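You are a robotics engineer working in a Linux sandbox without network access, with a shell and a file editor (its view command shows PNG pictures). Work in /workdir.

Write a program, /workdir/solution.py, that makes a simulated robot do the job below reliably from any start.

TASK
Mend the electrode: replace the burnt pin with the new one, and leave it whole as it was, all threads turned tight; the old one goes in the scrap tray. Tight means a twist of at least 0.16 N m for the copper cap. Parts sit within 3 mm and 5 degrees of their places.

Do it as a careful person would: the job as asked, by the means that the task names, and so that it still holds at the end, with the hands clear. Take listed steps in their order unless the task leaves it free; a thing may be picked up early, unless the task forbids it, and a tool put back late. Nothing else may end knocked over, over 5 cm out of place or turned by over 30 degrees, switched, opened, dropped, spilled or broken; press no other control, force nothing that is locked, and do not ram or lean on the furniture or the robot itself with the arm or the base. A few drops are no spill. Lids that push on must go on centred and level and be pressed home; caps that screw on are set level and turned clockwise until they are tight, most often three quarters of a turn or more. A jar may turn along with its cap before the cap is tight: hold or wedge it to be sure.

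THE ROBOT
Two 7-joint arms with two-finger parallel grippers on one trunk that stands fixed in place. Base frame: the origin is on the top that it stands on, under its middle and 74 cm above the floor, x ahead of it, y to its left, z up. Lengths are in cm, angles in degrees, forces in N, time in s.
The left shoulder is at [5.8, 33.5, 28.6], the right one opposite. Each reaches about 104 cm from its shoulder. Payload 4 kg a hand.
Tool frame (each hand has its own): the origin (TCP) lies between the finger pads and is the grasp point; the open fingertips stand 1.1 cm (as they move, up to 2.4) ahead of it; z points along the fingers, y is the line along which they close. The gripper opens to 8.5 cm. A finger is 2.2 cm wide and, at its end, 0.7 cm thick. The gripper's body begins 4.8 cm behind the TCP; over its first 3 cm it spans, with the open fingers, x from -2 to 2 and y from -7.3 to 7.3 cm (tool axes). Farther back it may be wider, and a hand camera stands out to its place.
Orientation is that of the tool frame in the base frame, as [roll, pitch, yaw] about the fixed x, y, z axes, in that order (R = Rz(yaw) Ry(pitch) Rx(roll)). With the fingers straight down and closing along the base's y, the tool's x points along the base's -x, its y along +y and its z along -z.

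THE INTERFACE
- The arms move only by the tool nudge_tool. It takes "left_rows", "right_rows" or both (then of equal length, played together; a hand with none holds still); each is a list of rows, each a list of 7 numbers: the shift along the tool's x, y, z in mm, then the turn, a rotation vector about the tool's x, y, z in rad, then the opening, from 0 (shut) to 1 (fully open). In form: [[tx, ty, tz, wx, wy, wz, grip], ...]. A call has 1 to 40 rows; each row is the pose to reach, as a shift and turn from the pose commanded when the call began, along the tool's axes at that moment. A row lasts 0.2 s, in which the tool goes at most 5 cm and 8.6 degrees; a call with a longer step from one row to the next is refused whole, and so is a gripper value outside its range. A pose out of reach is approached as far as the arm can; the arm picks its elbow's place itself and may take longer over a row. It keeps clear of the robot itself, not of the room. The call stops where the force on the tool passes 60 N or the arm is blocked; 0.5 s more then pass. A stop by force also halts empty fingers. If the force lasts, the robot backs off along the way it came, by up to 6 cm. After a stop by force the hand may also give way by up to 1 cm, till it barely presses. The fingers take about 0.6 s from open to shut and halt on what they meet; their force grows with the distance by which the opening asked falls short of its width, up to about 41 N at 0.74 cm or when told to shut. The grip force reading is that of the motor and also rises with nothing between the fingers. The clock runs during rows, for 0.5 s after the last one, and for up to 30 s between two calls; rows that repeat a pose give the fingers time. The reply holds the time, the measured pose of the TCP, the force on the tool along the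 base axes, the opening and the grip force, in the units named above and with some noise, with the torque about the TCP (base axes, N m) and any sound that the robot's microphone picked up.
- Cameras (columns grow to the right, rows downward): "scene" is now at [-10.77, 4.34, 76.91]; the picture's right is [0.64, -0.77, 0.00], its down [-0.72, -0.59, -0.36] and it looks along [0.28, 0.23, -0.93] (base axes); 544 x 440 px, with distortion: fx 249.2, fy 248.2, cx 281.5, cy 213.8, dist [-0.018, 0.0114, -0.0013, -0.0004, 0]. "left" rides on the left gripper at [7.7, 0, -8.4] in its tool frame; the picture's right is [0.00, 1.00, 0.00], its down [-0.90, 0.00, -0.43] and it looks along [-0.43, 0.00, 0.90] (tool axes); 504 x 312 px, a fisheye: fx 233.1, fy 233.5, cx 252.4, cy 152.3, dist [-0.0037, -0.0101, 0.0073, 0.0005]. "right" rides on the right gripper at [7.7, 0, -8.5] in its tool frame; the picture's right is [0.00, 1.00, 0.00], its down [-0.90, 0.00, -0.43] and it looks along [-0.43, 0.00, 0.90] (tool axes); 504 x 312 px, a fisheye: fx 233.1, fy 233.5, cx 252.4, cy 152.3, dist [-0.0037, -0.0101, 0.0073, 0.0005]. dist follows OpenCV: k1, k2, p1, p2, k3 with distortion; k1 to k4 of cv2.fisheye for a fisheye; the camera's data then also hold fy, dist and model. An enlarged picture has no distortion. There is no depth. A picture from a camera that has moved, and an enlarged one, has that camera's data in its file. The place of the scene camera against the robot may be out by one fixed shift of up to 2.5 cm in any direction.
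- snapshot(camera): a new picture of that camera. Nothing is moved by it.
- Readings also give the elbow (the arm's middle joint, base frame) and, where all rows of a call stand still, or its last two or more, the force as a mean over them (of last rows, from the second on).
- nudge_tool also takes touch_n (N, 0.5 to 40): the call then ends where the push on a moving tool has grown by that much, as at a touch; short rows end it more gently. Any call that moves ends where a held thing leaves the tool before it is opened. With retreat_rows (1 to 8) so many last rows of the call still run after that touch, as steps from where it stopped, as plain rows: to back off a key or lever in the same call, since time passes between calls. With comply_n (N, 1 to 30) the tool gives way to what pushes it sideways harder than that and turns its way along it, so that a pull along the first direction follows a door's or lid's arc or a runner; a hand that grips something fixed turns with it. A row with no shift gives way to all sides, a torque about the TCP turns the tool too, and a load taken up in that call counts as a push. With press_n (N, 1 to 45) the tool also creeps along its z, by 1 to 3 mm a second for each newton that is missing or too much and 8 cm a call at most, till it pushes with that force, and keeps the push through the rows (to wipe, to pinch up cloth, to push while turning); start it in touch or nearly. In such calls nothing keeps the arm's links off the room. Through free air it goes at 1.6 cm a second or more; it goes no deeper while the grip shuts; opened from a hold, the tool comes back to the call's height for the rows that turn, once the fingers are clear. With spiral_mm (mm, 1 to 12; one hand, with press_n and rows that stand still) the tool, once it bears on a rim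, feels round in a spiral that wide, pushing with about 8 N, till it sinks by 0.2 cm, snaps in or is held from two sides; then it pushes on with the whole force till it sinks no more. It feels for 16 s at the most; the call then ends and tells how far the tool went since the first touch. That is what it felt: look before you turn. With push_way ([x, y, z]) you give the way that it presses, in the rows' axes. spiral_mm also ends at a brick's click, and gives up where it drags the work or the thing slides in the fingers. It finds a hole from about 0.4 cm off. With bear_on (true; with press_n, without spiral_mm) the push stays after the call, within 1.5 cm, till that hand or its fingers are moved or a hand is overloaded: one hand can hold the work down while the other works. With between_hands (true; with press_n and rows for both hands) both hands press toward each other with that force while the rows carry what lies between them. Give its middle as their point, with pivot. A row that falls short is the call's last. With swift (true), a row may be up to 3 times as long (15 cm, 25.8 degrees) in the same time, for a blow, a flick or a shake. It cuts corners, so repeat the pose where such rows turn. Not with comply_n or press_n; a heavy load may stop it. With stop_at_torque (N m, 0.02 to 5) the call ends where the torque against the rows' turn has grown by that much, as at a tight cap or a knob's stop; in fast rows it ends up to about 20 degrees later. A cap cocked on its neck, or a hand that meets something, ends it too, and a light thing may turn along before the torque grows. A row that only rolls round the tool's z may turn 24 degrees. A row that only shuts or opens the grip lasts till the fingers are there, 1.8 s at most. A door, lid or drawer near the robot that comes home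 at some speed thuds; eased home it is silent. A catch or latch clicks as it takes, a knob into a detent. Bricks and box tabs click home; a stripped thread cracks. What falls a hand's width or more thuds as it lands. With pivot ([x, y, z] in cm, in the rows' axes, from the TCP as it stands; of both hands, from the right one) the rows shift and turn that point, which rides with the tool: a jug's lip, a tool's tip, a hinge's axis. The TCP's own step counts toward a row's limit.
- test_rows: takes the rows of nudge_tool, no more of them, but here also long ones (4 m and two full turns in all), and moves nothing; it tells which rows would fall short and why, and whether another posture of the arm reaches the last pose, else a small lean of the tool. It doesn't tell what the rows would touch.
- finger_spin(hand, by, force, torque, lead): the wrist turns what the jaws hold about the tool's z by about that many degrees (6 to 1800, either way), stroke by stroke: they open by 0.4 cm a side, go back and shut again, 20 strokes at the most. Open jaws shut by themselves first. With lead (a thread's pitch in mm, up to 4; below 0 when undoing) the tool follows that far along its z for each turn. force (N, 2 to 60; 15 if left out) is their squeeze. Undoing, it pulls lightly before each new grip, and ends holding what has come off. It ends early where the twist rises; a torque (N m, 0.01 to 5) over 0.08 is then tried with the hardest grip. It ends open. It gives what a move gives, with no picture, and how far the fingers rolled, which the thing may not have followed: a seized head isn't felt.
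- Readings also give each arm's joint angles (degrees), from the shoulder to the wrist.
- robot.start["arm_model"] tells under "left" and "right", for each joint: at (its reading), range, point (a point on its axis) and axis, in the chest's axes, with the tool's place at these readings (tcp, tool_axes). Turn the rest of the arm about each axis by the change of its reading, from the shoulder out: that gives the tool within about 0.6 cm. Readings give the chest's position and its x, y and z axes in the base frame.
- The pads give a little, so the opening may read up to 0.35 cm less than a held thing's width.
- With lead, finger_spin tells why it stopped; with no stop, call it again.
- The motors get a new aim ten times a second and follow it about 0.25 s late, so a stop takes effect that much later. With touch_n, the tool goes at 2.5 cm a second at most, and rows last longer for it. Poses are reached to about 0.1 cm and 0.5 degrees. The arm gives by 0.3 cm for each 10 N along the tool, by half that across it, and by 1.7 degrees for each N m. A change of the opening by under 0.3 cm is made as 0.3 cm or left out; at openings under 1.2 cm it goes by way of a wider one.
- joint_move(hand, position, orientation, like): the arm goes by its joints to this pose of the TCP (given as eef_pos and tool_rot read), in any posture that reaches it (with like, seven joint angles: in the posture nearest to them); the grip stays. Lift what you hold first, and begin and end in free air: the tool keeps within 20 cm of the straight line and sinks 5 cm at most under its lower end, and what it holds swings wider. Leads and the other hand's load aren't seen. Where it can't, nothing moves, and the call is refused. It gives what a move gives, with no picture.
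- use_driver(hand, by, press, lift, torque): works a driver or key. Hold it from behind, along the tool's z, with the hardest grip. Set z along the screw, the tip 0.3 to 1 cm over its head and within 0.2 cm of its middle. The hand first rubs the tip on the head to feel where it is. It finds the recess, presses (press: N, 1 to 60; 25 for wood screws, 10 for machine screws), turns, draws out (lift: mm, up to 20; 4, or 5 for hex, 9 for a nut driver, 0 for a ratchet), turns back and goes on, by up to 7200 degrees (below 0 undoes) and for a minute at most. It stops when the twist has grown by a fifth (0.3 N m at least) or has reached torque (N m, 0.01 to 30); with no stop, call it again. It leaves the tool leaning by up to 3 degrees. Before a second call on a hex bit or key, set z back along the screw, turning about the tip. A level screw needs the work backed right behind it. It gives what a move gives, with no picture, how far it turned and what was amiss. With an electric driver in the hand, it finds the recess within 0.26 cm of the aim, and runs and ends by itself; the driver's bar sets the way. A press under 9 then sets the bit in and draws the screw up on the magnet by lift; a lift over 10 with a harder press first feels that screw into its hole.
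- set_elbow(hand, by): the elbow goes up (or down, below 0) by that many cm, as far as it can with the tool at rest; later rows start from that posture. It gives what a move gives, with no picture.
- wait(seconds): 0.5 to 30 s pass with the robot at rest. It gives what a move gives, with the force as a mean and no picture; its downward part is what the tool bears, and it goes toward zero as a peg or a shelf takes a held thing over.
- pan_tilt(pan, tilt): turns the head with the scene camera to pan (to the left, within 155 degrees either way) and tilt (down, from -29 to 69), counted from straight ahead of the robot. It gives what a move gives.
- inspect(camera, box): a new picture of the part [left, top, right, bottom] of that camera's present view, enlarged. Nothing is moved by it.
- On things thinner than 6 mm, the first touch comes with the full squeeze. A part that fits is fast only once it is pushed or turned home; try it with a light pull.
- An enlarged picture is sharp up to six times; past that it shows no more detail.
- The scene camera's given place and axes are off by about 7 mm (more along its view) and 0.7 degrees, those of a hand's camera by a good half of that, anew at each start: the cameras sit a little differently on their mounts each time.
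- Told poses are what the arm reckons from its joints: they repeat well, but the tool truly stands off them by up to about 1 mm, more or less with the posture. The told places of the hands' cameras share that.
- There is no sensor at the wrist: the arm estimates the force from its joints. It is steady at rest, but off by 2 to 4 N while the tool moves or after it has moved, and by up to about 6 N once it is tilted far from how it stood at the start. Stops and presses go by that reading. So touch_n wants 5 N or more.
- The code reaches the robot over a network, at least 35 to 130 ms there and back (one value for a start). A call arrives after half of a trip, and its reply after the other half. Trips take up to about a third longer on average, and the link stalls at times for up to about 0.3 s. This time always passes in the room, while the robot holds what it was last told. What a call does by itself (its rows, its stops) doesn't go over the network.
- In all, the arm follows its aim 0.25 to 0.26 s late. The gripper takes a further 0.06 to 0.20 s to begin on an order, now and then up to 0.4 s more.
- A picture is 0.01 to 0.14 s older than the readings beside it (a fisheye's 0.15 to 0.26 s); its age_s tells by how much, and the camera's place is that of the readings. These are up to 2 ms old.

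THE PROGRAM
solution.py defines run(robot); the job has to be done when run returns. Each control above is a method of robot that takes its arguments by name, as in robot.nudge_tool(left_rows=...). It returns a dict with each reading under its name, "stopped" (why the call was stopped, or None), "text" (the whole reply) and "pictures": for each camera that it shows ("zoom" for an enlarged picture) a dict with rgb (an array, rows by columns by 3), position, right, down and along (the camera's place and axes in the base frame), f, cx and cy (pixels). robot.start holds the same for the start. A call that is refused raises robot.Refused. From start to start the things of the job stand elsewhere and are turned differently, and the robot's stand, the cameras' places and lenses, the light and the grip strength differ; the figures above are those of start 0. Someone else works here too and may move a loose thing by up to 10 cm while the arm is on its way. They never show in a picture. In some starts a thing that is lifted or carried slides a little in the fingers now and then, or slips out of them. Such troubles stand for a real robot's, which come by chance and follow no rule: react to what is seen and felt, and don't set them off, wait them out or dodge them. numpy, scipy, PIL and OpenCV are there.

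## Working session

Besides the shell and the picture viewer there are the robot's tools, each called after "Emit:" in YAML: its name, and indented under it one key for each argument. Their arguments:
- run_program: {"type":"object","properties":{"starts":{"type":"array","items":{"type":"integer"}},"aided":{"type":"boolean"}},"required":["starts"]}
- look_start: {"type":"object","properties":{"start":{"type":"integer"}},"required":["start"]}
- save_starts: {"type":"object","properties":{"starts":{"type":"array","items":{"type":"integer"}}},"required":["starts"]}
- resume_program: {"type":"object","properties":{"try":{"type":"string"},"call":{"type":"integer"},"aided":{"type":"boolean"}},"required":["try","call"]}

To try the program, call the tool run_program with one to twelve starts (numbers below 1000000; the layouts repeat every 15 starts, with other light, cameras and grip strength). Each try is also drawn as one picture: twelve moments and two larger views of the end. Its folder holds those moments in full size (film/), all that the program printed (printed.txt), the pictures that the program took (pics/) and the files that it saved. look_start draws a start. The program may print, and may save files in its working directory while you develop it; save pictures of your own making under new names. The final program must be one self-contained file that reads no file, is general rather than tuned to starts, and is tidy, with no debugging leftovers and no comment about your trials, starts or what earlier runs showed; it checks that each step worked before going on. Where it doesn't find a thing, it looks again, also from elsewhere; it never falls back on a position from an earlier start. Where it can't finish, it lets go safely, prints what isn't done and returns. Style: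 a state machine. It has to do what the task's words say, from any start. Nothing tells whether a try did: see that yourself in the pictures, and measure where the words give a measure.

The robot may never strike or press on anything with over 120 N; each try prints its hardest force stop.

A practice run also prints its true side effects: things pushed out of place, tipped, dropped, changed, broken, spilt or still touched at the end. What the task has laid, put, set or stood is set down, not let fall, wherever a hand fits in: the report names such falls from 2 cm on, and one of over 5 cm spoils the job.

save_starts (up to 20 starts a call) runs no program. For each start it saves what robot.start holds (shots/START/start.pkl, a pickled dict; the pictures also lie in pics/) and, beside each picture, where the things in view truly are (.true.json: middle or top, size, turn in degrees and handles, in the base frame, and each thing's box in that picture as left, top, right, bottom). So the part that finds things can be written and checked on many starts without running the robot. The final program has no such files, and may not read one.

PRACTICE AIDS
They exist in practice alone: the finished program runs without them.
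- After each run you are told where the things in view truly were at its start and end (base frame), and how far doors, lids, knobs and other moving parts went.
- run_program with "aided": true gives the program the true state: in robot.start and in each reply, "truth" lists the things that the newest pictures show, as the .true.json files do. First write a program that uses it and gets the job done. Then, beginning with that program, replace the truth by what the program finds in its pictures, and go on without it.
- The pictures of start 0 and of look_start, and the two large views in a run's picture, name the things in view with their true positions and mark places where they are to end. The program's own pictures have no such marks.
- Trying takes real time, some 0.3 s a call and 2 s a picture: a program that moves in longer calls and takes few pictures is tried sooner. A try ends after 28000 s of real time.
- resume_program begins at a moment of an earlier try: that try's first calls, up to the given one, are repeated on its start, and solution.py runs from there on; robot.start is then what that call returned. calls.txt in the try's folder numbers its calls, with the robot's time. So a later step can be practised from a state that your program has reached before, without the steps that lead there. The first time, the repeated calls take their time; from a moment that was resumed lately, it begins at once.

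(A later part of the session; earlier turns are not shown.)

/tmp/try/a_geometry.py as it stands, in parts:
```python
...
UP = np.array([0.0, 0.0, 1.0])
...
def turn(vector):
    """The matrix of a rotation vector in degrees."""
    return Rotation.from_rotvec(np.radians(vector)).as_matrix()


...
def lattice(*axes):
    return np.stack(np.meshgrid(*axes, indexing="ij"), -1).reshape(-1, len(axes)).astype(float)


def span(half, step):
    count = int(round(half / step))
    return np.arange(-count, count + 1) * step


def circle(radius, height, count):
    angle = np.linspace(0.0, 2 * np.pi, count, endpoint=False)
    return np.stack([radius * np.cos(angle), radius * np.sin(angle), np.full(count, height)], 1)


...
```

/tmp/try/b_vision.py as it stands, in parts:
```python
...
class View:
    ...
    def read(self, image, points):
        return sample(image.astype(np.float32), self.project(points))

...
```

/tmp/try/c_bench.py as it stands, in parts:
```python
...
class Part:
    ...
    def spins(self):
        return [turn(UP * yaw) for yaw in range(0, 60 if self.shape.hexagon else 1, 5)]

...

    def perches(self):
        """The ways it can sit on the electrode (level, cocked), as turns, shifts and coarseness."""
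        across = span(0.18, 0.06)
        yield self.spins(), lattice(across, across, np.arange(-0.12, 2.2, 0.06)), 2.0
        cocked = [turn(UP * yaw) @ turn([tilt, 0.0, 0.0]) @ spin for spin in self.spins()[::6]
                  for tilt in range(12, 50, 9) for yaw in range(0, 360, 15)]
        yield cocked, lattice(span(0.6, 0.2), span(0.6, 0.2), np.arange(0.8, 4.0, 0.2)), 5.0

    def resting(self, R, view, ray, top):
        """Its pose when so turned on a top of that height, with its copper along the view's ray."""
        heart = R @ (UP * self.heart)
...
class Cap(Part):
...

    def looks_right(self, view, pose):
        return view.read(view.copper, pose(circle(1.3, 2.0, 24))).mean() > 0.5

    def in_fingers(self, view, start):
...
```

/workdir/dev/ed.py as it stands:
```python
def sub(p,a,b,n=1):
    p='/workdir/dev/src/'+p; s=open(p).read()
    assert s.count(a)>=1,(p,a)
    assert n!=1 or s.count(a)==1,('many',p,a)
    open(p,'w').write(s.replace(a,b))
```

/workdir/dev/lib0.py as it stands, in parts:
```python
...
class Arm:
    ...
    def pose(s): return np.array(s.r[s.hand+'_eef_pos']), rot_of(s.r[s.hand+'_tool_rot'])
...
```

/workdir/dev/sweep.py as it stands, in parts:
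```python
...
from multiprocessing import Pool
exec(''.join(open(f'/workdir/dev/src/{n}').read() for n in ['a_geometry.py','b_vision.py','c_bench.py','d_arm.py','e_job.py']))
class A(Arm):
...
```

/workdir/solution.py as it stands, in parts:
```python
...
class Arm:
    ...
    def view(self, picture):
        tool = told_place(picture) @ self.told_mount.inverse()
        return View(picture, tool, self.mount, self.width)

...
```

```bash
cd /workdir/dev && python - <<'E'
from ed import sub
sub('c_bench.py','''        """The ways it can sit on the electrode (level, cocked), as turns, shifts and coarseness."""
        across = span(0.18, 0.06)
        yield self.spins(), lattice(across, across, np.arange(-0.12, 2.2, 0.06)), 2.0
        cocked = [turn(UP * yaw) @ turn([tilt, 0.0, 0.0]) @ spin for spin in self.spins()[::6]
                  for tilt in range(12, 50, 9) for yaw in range(0, 360, 15)]
        yield cocked, lattice(span(0.6, 0.2), span(0.6, 0.2), np.arange(0.8, 4.0, 0.2)), 5.0
''','''        """The ways it can sit on the electrode, as turns, shifts and the search's coarseness."""
        across = span(0.18, 0.06)
        yield self.spins(), lattice(across, across, np.arange(-0.12, 2.2, 0.06)), 2.0
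''')
sub('c_bench.py','''    def looks_right(self, view, pose):
        return view.read(view.copper, pose(circle(1.3, 2.0, 24))).mean() > 0.5
''','''    def perches(self):
        """It may also hang cocked on the neck or on the pin."""
        yield from super().perches()
        cocked = [turn(UP * yaw) @ turn([tilt, 0.0, 0.0]) @ spin for spin in self.spins()[::6]
                  for tilt in range(12, 50, 9) for yaw in range(0, 360, 15)]
        yield cocked, lattice(span(0.6, 0.2), span(0.6, 0.2), np.arange(0.8, 4.0, 0.2)), 5.0

    def looks_right(self, view, pose):
        return view.read(view.copper, pose(circle(1.3, 2.0, 24))).mean() > 0.5
''')
E
bash mk.sh final; python names.py; awk 'length>100' ../solution.py; mkdir -p bak/v7 && cp src/*.py bak/v7/ && cp ../solution.py bak/final_v7.py; cat src/a_geometry.py src/b_vision.py
```

```text
1731 ../solution.py
undefined {}
unused ['run']
attr? []
"""Mends the welding electrode: cap off, burnt pin to the scrap tray, new pin in, cap on tight.

Lengths are in cm, angles in degrees.  The parts are found in the hand cameras' pictures: a colour
template gives the rough place, and the part's known outline, fitted to the edges of an enlarged
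picture, gives the exact one.  Each camera is first calibrated on the fingers of its own hand.
"""
from collections import Counter, namedtuple
from contextlib import suppress
from functools import cache, partial
from itertools import islice, pairwise, product

import cv2
import numpy as np
from scipy.spatial.transform import Rotation

UP = np.array([0.0, 0.0, 1.0])


# ------------------------------------------------------------------------------------- geometry

def wrap(angle):
    return (angle + 180.0) % 360.0 - 180.0


def unit(vectors):
    return vectors / np.maximum(np.linalg.norm(vectors, axis=-1, keepdims=True), 1e-9)


def bearing(vector):
    return np.degrees(np.arctan2(vector[1], vector[0]))


def heading(angle):
    return np.array([np.cos(np.radians(angle)), np.sin(np.radians(angle)), 0.0])


def turn(vector):
    """The matrix of a rotation vector in degrees."""
    return Rotation.from_rotvec(np.radians(vector)).as_matrix()


def turn_of(matrix):
    return Rotation.from_matrix(matrix).as_rotvec(degrees=True)


def lattice(*axes):
    return np.stack(np.meshgrid(*axes, indexing="ij"), -1).reshape(-1, len(axes)).astype(float)


def span(half, step):
    count = int(round(half / step))
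    return np.arange(-count, count + 1) * step


def circle(radius, height, count):
    angle = np.linspace(0.0, 2 * np.pi, count, endpoint=False)
    return np.stack([radius * np.cos(angle), radius * np.sin(angle), np.full(count, height)], 1)


def segment(start, end, count):
    """Points along a line, short of its ends, and the line's direction at each."""
    start, end = np.asarray(start, float), np.asarray(end, float)
    share = np.linspace(0.1, 0.9, count)[:, None]
    return start + share * (end - start), np.tile(unit(end - start), (count, 1))


class Pose:
    """A place p and axes R.  Calling it carries points from its frame into its parent's."""

    def __init__(self, p=(0.0, 0.0, 0.0), R=None):
        self.p = np.array(p, float)
        self.R = np.eye(3) if R is None else np.array(R, float)

    def __call__(self, points):
        return np.asarray(points, float) @ self.R.T + self.p

    def __matmul__(self, other):
        return Pose(self(other.p), self.R @ other.R)

    def inverse(self):
        return Pose(-self.R.T @ self.p, self.R.T)

    def shifted(self, shift):
        return Pose(self.p + shift, self.R)

    def at_height(self, z):
        return Pose([self.p[0], self.p[1], z], self.R)

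    def rolled(self, angle):
        return Pose(self.p, self.R @ turn(UP * angle))

    @property
    def axis(self):
        return self.R[:, 2]

    @property
    def yaw(self):
        return bearing(self.R[:, 0])

    @property
    def tilt(self):
        return np.degrees(np.arccos(np.clip(self.R[2, 2], -1.0, 1.0)))


def tool_axes(azimuth, lean=0.0):
    """Fingers down, the camera's side toward the azimuth, the tips leaning that way by lean."""
    return turn(UP * azimuth) @ turn([0.0, -lean, 0.0]) @ np.diag([1.0, -1.0, -1.0])


def azimuth_of(pose):
    return bearing(pose.R[:, 1]) + 90.0


def lean_of(pose):
    return np.degrees(np.arctan2(pose.R[2, 0], -pose.R[2, 2]))


# --------------------------------------------------------------------------------------- shapes

class Turned:
    """A turned part about its z axis, with an optional hexagon at its foot and a hole in its top.

    profile: (z, radius, crisp) from the foot up; crisp marks the rings that show as an edge.
    """

    def __init__(self, profile, hexagon=None, hole=None):
        self.profile, self.hexagon, self.hole = profile, hexagon, hole
        self.z, self.radius = np.array(profile, float).T[:2]
        self.length = self.z[-1]
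        self.cloud = np.vstack([circle(r, z, 24) for z, r, _ in profile])
        if hexagon:
            self.corners = circle(hexagon[0] / np.cos(np.pi / 6), 0.0, 6)
            self.cloud = np.vstack([self.cloud, self.corners, self.corners + UP * hexagon[1]])

    def holds(self, points, margin=0.02):
        z, across = points[..., 2], points[..., :2]
        radius = np.interp(z, self.z, self.radius, left=0.0, right=0.0)
        inside = np.linalg.norm(across, axis=-1) < radius - margin
        if self.hexagon:
            half, height = self.hexagon
            flats = np.abs(across @ circle(1.0, 0.0, 12)[1:6:2, :2].T).max(-1)
            inside |= (flats < half - margin) & (z > 0.0) & (z < height)
        return inside

    def faces(self, band, points, eye):
        """Whether the band that begins at that ring faces the eye, at these points of it."""
        rise, flare = np.diff(self.z)[band], np.diff(self.radius)[band]
        return ((unit(points * [1, 1, 0]) * rise - UP * flare) * (eye - points)).sum(1) > 0

    def edges(self, eye):
        """Points of all creases and outlines for an eye at that place, with their directions."""
        pieces = []
        for index, (z, r, crisp) in enumerate(self.profile):
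            points = circle(r, z, 48 if r > 0.9 else 32 if r > 0.3 else 8)
            if not crisp:
                below, above = self.faces(index - 1, points, eye), self.faces(index, points, eye)
                points = points[below != above]
            pieces.append((points, unit(np.cross(UP, points))))
        for z in (self.length,) if self.hole else ():
            points = circle(self.hole, z, 32)
            pieces.append((points, unit(np.cross(UP, points))))
        for (z0, r0, _), (z1, r1, _) in zip(self.profile, self.profile[1:]):
            if z1 - z0 < 0.3 or (self.hexagon and z0 < self.hexagon[1]):
                continue
            cosine = (r0 - (eye[2] - z0) * (r0 - r1) / (z1 - z0)) / max(np.hypot(*eye[:2]), 1e-6)
            for side in (-1, 1) if abs(cosine) < 1 else ():
                out = heading(bearing(eye) + side * np.degrees(np.arccos(cosine)))
                count = 2 + int(4 * (z1 - z0))
                pieces.append(segment(out * r0 + UP * z0, out * r1 + UP * z1, count))
        if self.hexagon:
            up = UP * self.hexagon[1]
            for a, b in zip(self.corners, np.roll(self.corners, 1, 0)):
                pieces += [segment(a, b, 10), segment(a, a + up, 8)]
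                for end, other in ((a, b), (b, a)):
                    pieces.append(segment(end + up, 0.7 * end + 0.3 * other + up, 3))
        return tuple(np.vstack(part) for part in zip(*pieces))


class Wires:
    """A shape that is known by some straight edges alone."""

    def __init__(self, lines):
        self.lines = tuple(np.vstack(part) for part in zip(*(segment(*line) for line in lines)))

    def holds(self, points):
        return np.zeros(points.shape[:-1], bool)

    def edges(self, eye):
        return self.lines


def fingertip(width):
    """How far the fingertips stand ahead of the TCP at that opening."""
    return 2.4 - 1.3 * (width / 8.5) ** 2


def hand_boxes(width):
    """Boxes (low corner, high corner) that hold the +y half of the hand, in the tool frame."""
    tip, gap = fingertip(width), width / 2
    return np.array([[[-1.1, gap, tip - 1.0], [1.1, gap + 0.75, tip]],
                     [[-1.1, gap, tip - 3.75], [1.1, gap + 1.6, tip - 1.0]],
                     [[-2.0, gap + 0.3, -5.0], [2.0, gap + 2.4, tip - 3.75]],
                     [[-2.0, 0.0, -9.0], [2.0, 6.2 + width / 8, -5.0]],
                     [[-5.5, 0.0, -17.0], [4.0, 4.0, -8.5]],
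                     [[6.3, 0.0, -11.5], [10.0, 1.5, -7.8]],
                     [[4.0, 0.0, -17.0], [7.7, 5.0, -14.0]],
                     [[-4.5, 0.0, -30.0], [4.5, 4.5, -17.0]]])


def box_points(box, step):
    return lattice(*(np.linspace(a, b, int(np.ceil((b - a) / step)) + 1) for a, b in box.T))


@cache
def hand_points(width, shut=None):
    """Points that fill the hand at that opening, and the room that its fingers sweep to shut."""
    boxes = hand_boxes(width)
    boxes[0, 0, 1] = (shut or width) / 2
    half = np.vstack([box_points(box, step) for box, step
                      in zip(boxes, (0.4, 0.8, 1.2, 2.0, 2.5, 1.5, 2.5, 3.5))])
    return np.vstack([half, half * [1, -1, 1]])


CAP = Turned([(0.0, 1.45, 0), (2.4, 1.48, 0), (2.89, 1.48, 1), (3.5, 1.195, 1)],
             hexagon=(1.5, 2.4), hole=0.523)
PIN = Turned([(0.0, 0.55, 1), (0.15, 0.7, 1), (2.6, 0.7, 1), (2.7, 0.6, 0), (2.7, 0.478, 1),
              (4.7, 0.478, 0), (5.15, 0.373, 0), (5.6, 0.12, 1)])
BODY = Turned([(2.2, 1.69, 1), (6.7, 1.685, 1), (6.7, 1.04, 0), (7.97, 1.04, 1)], hole=0.81)
WHOLE = Turned([(2.2, 1.69, 1), (6.7, 1.685, 1), (6.7, 1.48, 0), (9.59, 1.48, 1), (10.2, 1.195, 1),
                (10.2, 0.5, 1), (11.0, 0.478, 0), (11.45, 0.373, 0), (11.9, 0.12, 1)])
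OPEN_PADS = Wires([((x0, side * y0, z0), (x1, side * y1, z1), count) for side in (1, -1)
                   for (x0, y0, z0), (x1, y1, z1), count in (
                       ((1.1, 4.403, 0.7), (1.1, 4.403, -2.583), 20),
                       ((1.1, 4.905, 0.7), (1.1, 4.905, -2.583), 20),
                       ((1.1, 4.4, -2.583), (1.1, 4.86, -2.583), 6),
                       ((0.706, 4.4, -2.583), (0.706, 4.75, -2.583), 6),
                       ((0.5, 4.25, 1.161), (-0.5, 4.25, 1.161), 6),
                       ((-1.094, 4.25, 0.5), (-1.094, 4.25, -2.583), 10),
                       ((0.95, 4.3, 1.04), (0.95, 4.85, 1.04), 6))])


# ------------------------------------------------------------------------------------- pictures

REACHES = (6, 4, 3, 2, 2)


def sample(image, pixels):
    """The image at these pixels (..., 2), interpolated; zero outside it."""
    flat = pixels.reshape(-1, 2).astype(np.float32)
    grid = np.vstack([flat, np.zeros((-len(flat) % 1024, 2), np.float32)]).reshape(-1, 1024, 2)
    values = cv2.remap(image, grid, None, cv2.INTER_LINEAR).reshape(-1, *image.shape[2:])
    return values[:len(flat)].reshape(*pixels.shape[:-1], *image.shape[2:])


def grown(mask, pixels):
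    return cv2.dilate(mask.astype(np.uint8), np.ones((2 * pixels + 1,) * 2, np.uint8)) > 0


class View:
    """A hand camera's picture, with the pose of the camera and of the hand that carries it."""

    def __init__(self, picture, tool, mount, width):
        self.picture, self.tool, self.width = picture, tool, width
        self.camera = tool @ mount
        self.rgb = cv2.GaussianBlur(np.asarray(picture["rgb"], np.float32), (0, 0), 0.8)
        self.size = np.array(self.rgb.shape[1::-1])
        hue, strength, self.light = cv2.split(cv2.cvtColor(self.rgb / 255, cv2.COLOR_RGB2HSV))
        lit = self.light > 0.07
        self.red = lit & (strength > 0.42) & (np.abs(wrap(hue + 2)) < 11)
        self.green = lit & (strength > 0.15) & (hue > 85) & (hue < 178)
        fringe = grown(self.red, 2) & grown(self.green, 2)
        self.copper = lit & (strength > 0.3) & (hue > 10) & (hue < 41) & ~fringe

    def bend(self, angle):
        return np.polyval([*self.picture["dist"][::-1], 1.0], np.minimum(angle, 1.3) ** 2)

    def project(self, points):
        lens = self.picture
        local = self.camera.inverse()(points)
        if lens.get("model") == "fisheye":
            angle = np.arctan2(np.linalg.norm(local[..., :2], axis=-1), local[..., 2])
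            plane = unit(local[..., :2]) * (angle * self.bend(angle))[..., None]
        else:
            plane = local[..., :2] / np.maximum(local[..., 2:], 0.1)
        return plane * [lens["f"], lens.get("fy", lens["f"])] + [lens["cx"], lens["cy"]]

    def ray(self, pixel):
        """The direction in which a pixel of a fisheye picture looks."""
        lens = self.picture
        plane = (np.array(pixel) - [lens["cx"], lens["cy"]]) / [lens["f"], lens["fy"]]
        angle = bent = np.linalg.norm(plane)
        for _ in range(3):
            angle = bent / self.bend(angle)
        return self.camera.R @ np.append(unit(plane) * np.sin(angle), np.cos(angle))

    def along(self, ray, height):
        """Where a ray from the camera comes down to that height."""
        return self.camera.p + ray * (height - self.camera.p[2]) / min(ray[2], -0.1)

    def read(self, image, points):
        return sample(image.astype(np.float32), self.project(points))

    def shadow(self, clouds):
        """The pixels that these convex clouds of points cover."""
        mask = np.zeros(self.rgb.shape[:2], np.uint8)
        for cloud in clouds:
            hull = cv2.convexHull(self.project(cloud).round().astype(np.int32))
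            cv2.fillConvexPoly(mask, hull, 1)
        return grown(mask, 1)

    def hand_shadow(self):
        halves = [box_points(box, 1.5) for box in hand_boxes(self.width)[:4]]
        return self.shadow(self.tool(half * [1, side, 1]) for half in halves for side in (1, -1))

    def blobs(self, mask, height):
        """The ray to each patch of the mask, and its area in cm2 if it lies at that height."""
        mask = cv2.morphologyEx(mask.astype(np.uint8), cv2.MORPH_OPEN, np.ones((2, 2), np.uint8))
        _, _, stats, centres = cv2.connectedComponentsWithStats(mask)
        rays = [self.ray(centre) for centre in centres[1:]]
        return [(ray, pixels * self.pixel_size(self.along(ray, height)) ** 2)
                for ray, pixels in zip(rays, stats[1:, cv2.CC_STAT_AREA]) if pixels >= 8]

    def frames(self, pixels, border=3):
        return ((pixels > border) & (pixels < self.size - border)).all(-1)

    def pixel_size(self, point):
        return np.linalg.norm(point - self.camera.p) / self.picture["f"]

    def behind_fingers(self, points):
        local = self.tool.inverse()(points)
        local[..., 1] = np.abs(local[..., 1])
        boxes = hand_boxes(self.width)[:3]
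        return ((local[..., None, :] > boxes[:, 0] + [0.0, 0.03, 0.0])
                & (local[..., None, :] < boxes[:, 1])).all(-1).any(-1)

    def grain(self, blur):
        """The strength (up to 1) and doubled direction of the picture's edges."""
        dx, dy = (cv2.Sobel(self.rgb, cv2.CV_32F, *order) / 8 for order in ((1, 0), (0, 1)))
        xx, yy, xy = (dx * dx).sum(2), (dy * dy).sum(2), (dx * dy).sum(2)
        field = np.dstack([xx - yy, 2 * xy]) / (xx + yy + 25.0)[..., None]
        return cv2.GaussianBlur(field, (0, 0), blur)


class Outline:
    """The edges of a shape that one view should show, for a supposed pose."""

    def __init__(self, view, shape, pose, hiding=()):
        self.view = view
        eye = pose.inverse()(view.camera.p)
        points, ways = shape.edges(eye)
        depths = np.r_[0.04:3.0:0.06, 3.0:10.0:0.2]
        rays = points[:, None] + unit(eye - points)[:, None] * depths[:, None]
        hidden = shape.holds(rays)
        if isinstance(shape, Turned):
            hidden |= view.behind_fingers(pose(rays))
        for other, place in hiding:
            hidden |= other.holds((place.inverse() @ pose)(rays))
        seen = ~hidden.any(1) & view.frames(view.project(pose(points)))
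        self.points = points[seen]
        self.pixels = view.project(pose(self.points))
        self.ways = unit(view.project(pose(self.points + 0.01 * ways[seen])) - self.pixels)
        self.normals = self.ways[:, ::-1] * [1, -1]

    def agreement(self, grain, pose, shifts):
        """How well the picture's edges follow the outline, for each shift of the pose."""
        x, y = self.normals.T
        found = sample(grain, self.view.project(pose(self.points) + shifts[:, None]))
        return (found * np.stack([x * x - y * y, 2 * x * y], 1)).sum((1, 2)) / max(len(x), 30)

    def match(self, reach):
        """For each point, the pixels from it to the best edge nearby and that edge's weight."""
        steps = np.arange(-reach - 2, reach + 3)
        across = self.pixels[:, None] + self.normals[:, None] * steps[:, None]
        along = self.ways[:, None]
        colours = sum(sample(self.view.rgb, across + along * k) for k in (-2, 0, 2)) / 3
        slope = np.linalg.norm(colours[:, 2:] - colours[:, :-2], axis=2) / 2
        before, here, after = slope[:, :-2], slope[:, 1:-1], slope[:, 2:]
        weight = here ** 2 / (here ** 2 + 9.0) * ((here > before) & (here >= after))
        offset = steps[2:-2] + 0.5 * (after - before) / np.maximum(2 * here - before - after, 1e-6)
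        best = np.argmax(weight * np.exp(-(steps[2:-2] / (reach + 1.0)) ** 2), axis=1)
        rows = np.arange(len(best))
        return np.clip(offset[rows, best], -reach, reach), weight[rows, best]


def nudged(pose, change, axes):
    return Pose(pose.p + axes @ change[:3], turn(axes @ change[3:]) @ pose.R)


def refine(views, shape, start, spread, axes=np.eye(3), hiding=(), reaches=REACHES):
    """Fits a pose to the views' edges and tells what share of the outline they bear out.

    spread: how far the pose may be off, in shift and turn along the given axes (0 holds it).
    """
    spread, change, share = np.array(spread, float), np.zeros(6), 0.0
    for reach in reaches:
        pose = nudged(start, change, axes)
        slopes, errors, weights = [], [], []
        for view in views:
            outline = Outline(view, shape, pose, hiding)
            if len(outline.points) < 10:
                continue
            moved = np.stack([view.project(nudged(start, change + step, axes)(outline.points))
                              for step in np.diag(spread * 1e-3)], 1)
            drift = moved - outline.pixels[:, None]
            slopes.append((drift * outline.normals[:, None]).sum(2) * 1e3)
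            error, weight = outline.match(reach)
            errors.append(error)
            weights.append(weight)
        if not slopes:
            return start, 0.0
        slope, error, weight = (np.concatenate(part) for part in (slopes, errors, weights))
        step, so_far = np.zeros(6), change / np.maximum(spread, 1e-9)
        for _ in range(4):
            trust = weight / (1 + ((error - slope @ step) / (0.3 * reach)) ** 2) / 4
            step = np.linalg.solve(slope.T @ (slope * trust[:, None]) + np.eye(6),
                                   slope.T @ (trust * error) - so_far)
        change = change + step * spread
        share = float((weight * (np.abs(error - slope @ step) < 1.2)).sum() / max(len(error), 40))
    return nudged(start, change, axes), share


def fit(views, shape, starts, shifts, spread, axes=np.eye(3), hiding=(), blur=2.0, tries=4):
    """Tries each starting pose at each shift, refines the likeliest and returns the best."""
    grains = [view.grain(blur) for view in views]
    scores = np.array([sum(Outline(view, shape, start, hiding).agreement(grain, start, shifts)
                           for view, grain in zip(views, grains)) for start in starts])
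    results, reaches = [], (14, 10) * (blur > 4) + REACHES
    for _ in range(tries):
        which, where = np.unravel_index(np.argmax(scores), scores.shape)
        start = starts[which].shifted(shifts[where])
        results.append(refine(views, shape, start, spread, axes, hiding, reaches))
        near = np.linalg.norm(shifts - shifts[where], axis=1) < 0.12
        scores[max(0, which - 1):which + 2, near] = -9
    return max(results, key=lambda result: result[1])
```

Emit:
run_program:
  starts: [300,301,302,303,304,305,306,307,308,309,310,311]

```text
start 300: the program ran to its end; ended at 389 s after 259 calls; force stops 0; side effects: none; picture: runs/052_start300/film.png
truly, at the start (base frame, cm): pin middle [14.7, 25.6, 2.8], turned -63.0 degrees; copper cap middle [19.5, 23.0, 8.5], turned 90.0 degrees; burnt pin middle [19.5, 23.0, 9.1], turned 90.0 degrees; scrap top [20.5, 7.0, 0.4], turned 90.0 degrees; scrap tray middle [20.5, 7.0, 1.4], turned 90.0 degrees; pin stand middle [21.5, 38.0, 0.8], turned 90.0 degrees
truly, at the end (base frame, cm): pin middle [19.5, 23.0, 9.1], turned -23.0 degrees; copper cap middle [19.5, 23.0, 8.5], turned 30.0 degrees; burnt pin middle [21.6, 6.5, 1.1], turned 51.0 degrees; scrap top [20.5, 7.0, 0.4], turned 90.0 degrees; scrap tray middle [20.5, 7.0, 1.4], turned 90.0 degrees; pin stand middle [21.5, 38.0, 0.8], turned 90.0 degrees; electrode leaflet middle [-10.2, 28.2, 13.3], turned 89.0 degrees
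Done: the new pin is in, the cap is tight and the burnt pin lies in the scrap tray.

start 301: the program ran to its end; ended at 363 s after 257 calls; force stops 0; side effects: none; picture: runs/052_start301/film.png
truly, at the start (base frame, cm): pin middle [18.5, 1.3, 2.8], turned -58.0 degrees; copper cap middle [14.5, 8.0, 8.5], turned 90.0 degrees; burnt pin middle [14.5, 8.0, 9.1], turned 90.0 degrees; scrap top [15.5, -8.0, 0.4], turned 90.0 degrees; scrap tray middle [15.5, -8.0, 1.4], turned 90.0 degrees
truly, at the end (base frame, cm): pin middle [14.5, 8.0, 9.1], turned -59.0 degrees; copper cap middle [14.5, 8.0, 8.5], turned 90.0 degrees; burnt pin middle [16.1, -7.9, 1.1], turned 70.0 degrees; scrap top [15.5, -8.0, 0.4], turned 90.0 degrees; scrap tray middle [15.5, -8.0, 1.4], turned 90.0 degrees; pin stand middle [16.5, 23.0, 0.8], turned 90.0 degrees; electrode leaflet middle [-21.8, 4.2, 13.3], turned 99.0 degrees
Done: the new pin is in, the cap is tight and the burnt pin lies in the scrap tray.

start 302: the program ran to its end; ended at 362 s after 256 calls; force stops 0; side effects: none; picture: runs/052_start302/film.png
truly, at the start (base frame, cm): pin middle [19.6, 3.3, 2.8], turned -126.0 degrees; copper cap middle [14.5, 8.0, 8.5], turned 90.0 degrees; burnt pin middle [14.5, 8.0, 9.1], turned 90.0 degrees; scrap top [15.5, -8.0, 0.4], turned 90.0 degrees; pin stand middle [16.5, 23.0, 0.8], turned 90.0 degrees; scrap tray middle [15.5, -8.0, 1.4], turned 90.0 degrees
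truly, at the end (base frame, cm): pin middle [14.5, 8.0, 9.1], turned 155.0 degrees; copper cap middle [14.5, 8.0, 8.5], turned -30.0 degrees; burnt pin middle [16.7, -7.9, 1.1], turned 91.0 degrees; scrap top [15.5, -8.0, 0.4], turned 90.0 degrees; scrap tray middle [15.5, -8.0, 1.4], turned 90.0 degrees; pin stand middle [16.5, 23.0, 0.8], turned 90.0 degrees; electrode leaflet middle [-22.1, 11.3, 13.3], turned 84.0 degrees
Done: the new pin is in, the cap is tight and the burnt pin lies in the scrap tray.

start 303: the program ran to its end; ended at 355 s after 255 calls; force stops 0; side effects: none; picture: runs/052_start303/film.png
truly, at the start (base frame, cm): pin middle [23.6, 20.3, 2.8], turned 145.0 degrees; copper cap middle [14.5, 8.0, 8.5], turned 90.0 degrees; burnt pin middle [14.5, 8.0, 9.1], turned 90.0 degrees; scrap top [15.5, -8.0, 0.4], turned 90.0 degrees; scrap tray middle [15.5, -8.0, 1.4], turned 90.0 degrees
truly, at the end (base frame, cm): pin middle [14.5, 8.0, 9.1], turned 145.0 degrees; copper cap middle [14.5, 8.0, 8.5], turned -30.0 degrees; burnt pin middle [16.5, -8.1, 1.1], turned 71.0 degrees; scrap top [15.5, -8.0, 0.4], turned 90.0 degrees; scrap tray middle [15.5, -8.0, 1.4], turned 90.0 degrees; pin stand middle [16.5, 23.0, 0.8], turned 90.0 degrees; electrode leaflet middle [-18.9, 8.5, 13.3], turned 97.0 degrees
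Done: the new pin is in, the cap is tight and the burnt pin lies in the scrap tray.

start 304: the program ran to its end; ended at 376 s after 254 calls; force stops 0; side effects: none; picture: runs/052_start304/film.png
truly, at the start (base frame, cm): pin middle [22.0, 20.7, 2.8], turned -50.0 degrees; copper cap middle [14.5, 18.0, 8.5], turned 90.0 degrees; burnt pin middle [14.5, 18.0, 9.1], turned 90.0 degrees; scrap top [15.5, 2.0, 0.4], turned 90.0 degrees; scrap tray middle [15.5, 2.0, 1.4], turned 90.0 degrees; pin stand middle [16.5, 33.0, 0.8], turned 90.0 degrees
truly, at the end (base frame, cm): pin middle [14.5, 18.0, 9.1], turned -50.0 degrees; copper cap middle [14.5, 18.0, 8.5], turned 30.0 degrees; burnt pin middle [15.9, 2.1, 1.1], turned 70.0 degrees; scrap top [15.5, 2.0, 0.4], turned 90.0 degrees; scrap tray middle [15.5, 2.0, 1.4], turned 90.0 degrees; pin stand middle [16.5, 33.0, 0.8], turned 90.0 degrees; electrode leaflet middle [-15.8, 26.8, 13.3], turned 85.0 degrees
truly, parts that move: sample box lid flap turns from 90 (shut) to 0 (open) degrees: 0 at the start, 0 to 0 on the way, 0 at the end
Done: the new pin is in, the cap is tight and the burnt pin lies in the scrap tray.

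start 305: the program ran to its end; ended at 373 s after 257 calls; force stops 0; side effects: none; picture: runs/052_start305/film.png
truly, at the start (base frame, cm): pin middle [14.4, 17.8, 2.8], turned -66.0 degrees; copper cap middle [19.5, 23.0, 8.5], turned 90.0 degrees; burnt pin middle [19.5, 23.0, 9.1], turned 90.0 degrees; scrap top [20.5, 7.0, 0.4], turned 90.0 degrees; scrap tray middle [20.5, 7.0, 1.4], turned 90.0 degrees; pin stand middle [21.5, 38.0, 0.8], turned 90.0 degrees
truly, at the end (base frame, cm): pin middle [19.5, 23.0, 9.1], turned -146.0 degrees; copper cap middle [19.5, 23.0, 8.5], turned 30.0 degrees; burnt pin middle [21.2, 6.3, 1.1], turned 51.0 degrees; scrap top [20.5, 7.0, 0.4], turned 90.0 degrees; scrap tray middle [20.5, 7.0, 1.4], turned 90.0 degrees; pin stand middle [21.5, 38.0, 0.8], turned 90.0 degrees
Done: the new pin is in, the cap is tight and the burnt pin lies in the scrap tray.

start 306: the program ran to its end; ended at 409 s after 287 calls; force stops 0; side effects: none; picture: runs/052_start306/film.png
truly, at the start (base frame, cm): pin middle [8.8, 20.4, 2.8], turned 164.0 degrees; copper cap middle [14.5, 18.0, 8.5], turned 90.0 degrees; burnt pin middle [14.5, 18.0, 9.1], turned 90.0 degrees; scrap top [15.5, 2.0, 0.4], turned 90.0 degrees; scrap tray middle [15.5, 2.0, 1.4], turned 90.0 degrees; pin stand middle [16.5, 33.0, 0.8], turned 90.0 degrees
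truly, at the end (base frame, cm): pin middle [14.5, 18.0, 9.1], turned 104.0 degrees; copper cap middle [14.5, 18.0, 8.5], turned 150.0 degrees; burnt pin middle [16.4, 1.7, 1.1], turned 71.0 degrees; scrap top [15.5, 2.0, 0.4], turned 90.0 degrees; scrap tray middle [15.5, 2.0, 1.4], turned 90.0 degrees; pin stand middle [16.5, 33.0, 0.8], turned 90.0 degrees; electrode leaflet middle [-14.4, 29.2, 13.3], turned 100.0 degrees
truly, parts that move: sample box lid flap turns from 90 (shut) to 0 (open) degrees: 0 at the start, 0 to 0 on the way, 0 at the end
take_cap: the copper cap is no longer where it was
Done: the new pin is in, the cap is tight and the burnt pin lies in the scrap tray.

start 307: the program ran to its end; ended at 386 s after 269 calls; force stops 0; side effects: none; picture: runs/052_start307/film.png
truly, at the start (base frame, cm): pin middle [22.3, 24.8, 2.8], turned 105.0 degrees; copper cap middle [14.5, 18.0, 8.5], turned 90.0 degrees; burnt pin middle [14.5, 18.0, 9.1], turned 90.0 degrees; scrap top [15.5, 2.0, 0.4], turned 90.0 degrees; scrap tray middle [15.5, 2.0, 1.4], turned 90.0 degrees; pin stand middle [16.5, 33.0, 0.8], turned 90.0 degrees
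truly, at the end (base frame, cm): pin middle [14.5, 18.0, 9.1], turned 105.0 degrees; copper cap middle [14.5, 18.0, 8.5], turned -30.0 degrees; burnt pin middle [16.4, 1.8, 1.1], turned 71.0 degrees; scrap top [15.5, 2.0, 0.4], turned 90.0 degrees; scrap tray middle [15.5, 2.0, 1.4], turned 90.0 degrees; pin stand middle [16.5, 33.0, 0.8], turned 90.0 degrees; electrode leaflet middle [-21.8, 12.9, 13.3], turned 105.0 degrees
truly, parts that move: sample box lid flap turns from 90 (shut) to 0 (open) degrees: 0 at the start, 0 to 0 on the way, 0 at the end
take_cap: the copper cap is no longer where it was
Done: the new pin is in, the cap is tight and the burnt pin lies in the scrap tray.

start 308: the program ran to its end; ended at 381 s after 258 calls; force stops 0; side effects: none; picture: runs/052_start308/film.png
truly, at the start (base frame, cm): pin middle [9.3, 17.4, 2.8], turned 62.0 degrees; copper cap middle [14.5, 18.0, 8.5], turned 90.0 degrees; burnt pin middle [14.5, 18.0, 9.1], turned 90.0 degrees; scrap top [15.5, 2.0, 0.4], turned 90.0 degrees; scrap tray middle [15.5, 2.0, 1.4], turned 90.0 degrees; pin stand middle [16.5, 33.0, 0.8], turned 90.0 degrees
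truly, at the end (base frame, cm): pin middle [14.5, 18.0, 9.1], turned 2.0 degrees; copper cap middle [14.5, 18.0, 8.5], turned 30.0 degrees; burnt pin middle [16.7, 1.8, 1.1], turned 71.0 degrees; scrap top [15.5, 2.0, 0.4], turned 90.0 degrees; scrap tray middle [15.5, 2.0, 1.4], turned 90.0 degrees; pin stand middle [16.5, 33.0, 0.8], turned 90.0 degrees; electrode leaflet middle [-15.7, 28.9, 13.3], turned 100.0 degrees
truly, parts that move: sample box lid flap turns from 90 (shut) to 0 (open) degrees: 0 at the start, 0 to 0 on the way, 0 at the end
Done: the new pin is in, the cap is tight and the burnt pin lies in the scrap tray.

start 309: the program ran to its end; ended at 387 s after 267 calls; force stops 0; side effects: none; picture: runs/052_start309/film.png
truly, at the start (base frame, cm): pin middle [23.1, 9.2, 2.8], turned -101.0 degrees; copper cap middle [14.5, 18.0, 8.5], turned 90.0 degrees; burnt pin middle [14.5, 18.0, 9.1], turned 90.0 degrees; scrap top [15.5, 2.0, 0.4], turned 90.0 degrees; scrap tray middle [15.5, 2.0, 1.4], turned 90.0 degrees; pin stand middle [16.5, 33.0, 0.8], turned 90.0 degrees
truly, at the end (base frame, cm): pin middle [14.5, 18.0, 9.1], turned -81.0 degrees; copper cap middle [14.5, 18.0, 8.5], turned 30.0 degrees; burnt pin middle [17.0, 1.6, 1.1], turned 71.0 degrees; scrap top [15.5, 2.0, 0.4], turned 90.0 degrees; scrap tray middle [15.5, 2.0, 1.4], turned 90.0 degrees; pin stand middle [16.5, 33.0, 0.8], turned 90.0 degrees; electrode leaflet middle [-14.3, 27.8, 13.3], turned 91.0 degrees
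truly, parts that move: sample box lid flap turns from 90 (shut) to 0 (open) degrees: 0 at the start, 0 to 0 on the way, 0 at the end
put_cap: the copper cap slipped out of the fingers
Done: the new pin is in, the cap is tight and the burnt pin lies in the scrap tray.

start 310: the program ran to its end; ended at 377 s after 266 calls; force stops 0; side effects: none; picture: runs/052_start310/film.png
truly, at the start (base frame, cm): pin middle [24.2, 19.8, 2.8], turned -9.0 degrees; copper cap middle [19.5, 23.0, 8.5], turned 90.0 degrees; burnt pin middle [19.5, 23.0, 9.1], turned 90.0 degrees; scrap top [20.5, 7.0, 0.4], turned 90.0 degrees; scrap tray middle [20.5, 7.0, 1.4], turned 90.0 degrees; pin stand middle [21.5, 38.0, 0.8], turned 90.0 degrees
truly, at the end (base frame, cm): pin middle [19.5, 23.0, 9.1], turned -29.0 degrees; copper cap middle [19.5, 23.0, 8.5], turned 150.0 degrees; burnt pin middle [21.4, 6.3, 1.1], turned 51.0 degrees; scrap top [20.5, 7.0, 0.4], turned 90.0 degrees; scrap tray middle [20.5, 7.0, 1.4], turned 90.0 degrees; pin stand middle [21.5, 38.0, 0.8], turned 90.0 degrees; electrode leaflet middle [-12.2, 28.2, 13.3], turned 84.0 degrees
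Done: the new pin is in, the cap is tight and the burnt pin lies in the scrap tray.

start 311: the program ran to its end; ended at 437 s after 305 calls; force stops 0; side effects: none; picture: runs/052_start311/film.png
truly, at the start (base frame, cm): pin middle [19.5, 14.0, 2.8], turned 67.0 degrees; copper cap middle [14.5, 8.0, 8.5], turned 90.0 degrees; burnt pin middle [14.5, 8.0, 9.1], turned 90.0 degrees; scrap top [15.5, -8.0, 0.4], turned 90.0 degrees; scrap tray middle [15.5, -8.0, 1.4], turned 90.0 degrees
truly, at the end (base frame, cm): pin middle [14.5, 8.0, 9.1], turned 88.0 degrees; copper cap middle [14.5, 8.0, 8.5], turned 30.0 degrees; burnt pin middle [16.2, -7.6, 1.1], turned 91.0 degrees; scrap top [15.5, -8.0, 0.4], turned 90.0 degrees; scrap tray middle [15.5, -8.0, 1.4], turned 90.0 degrees; pin stand middle [16.5, 23.0, 0.8], turned 90.0 degrees
take_cap: the copper cap is no longer where it was
Done: the new pin is in, the cap is tight and the burnt pin lies in the scrap tray.
```

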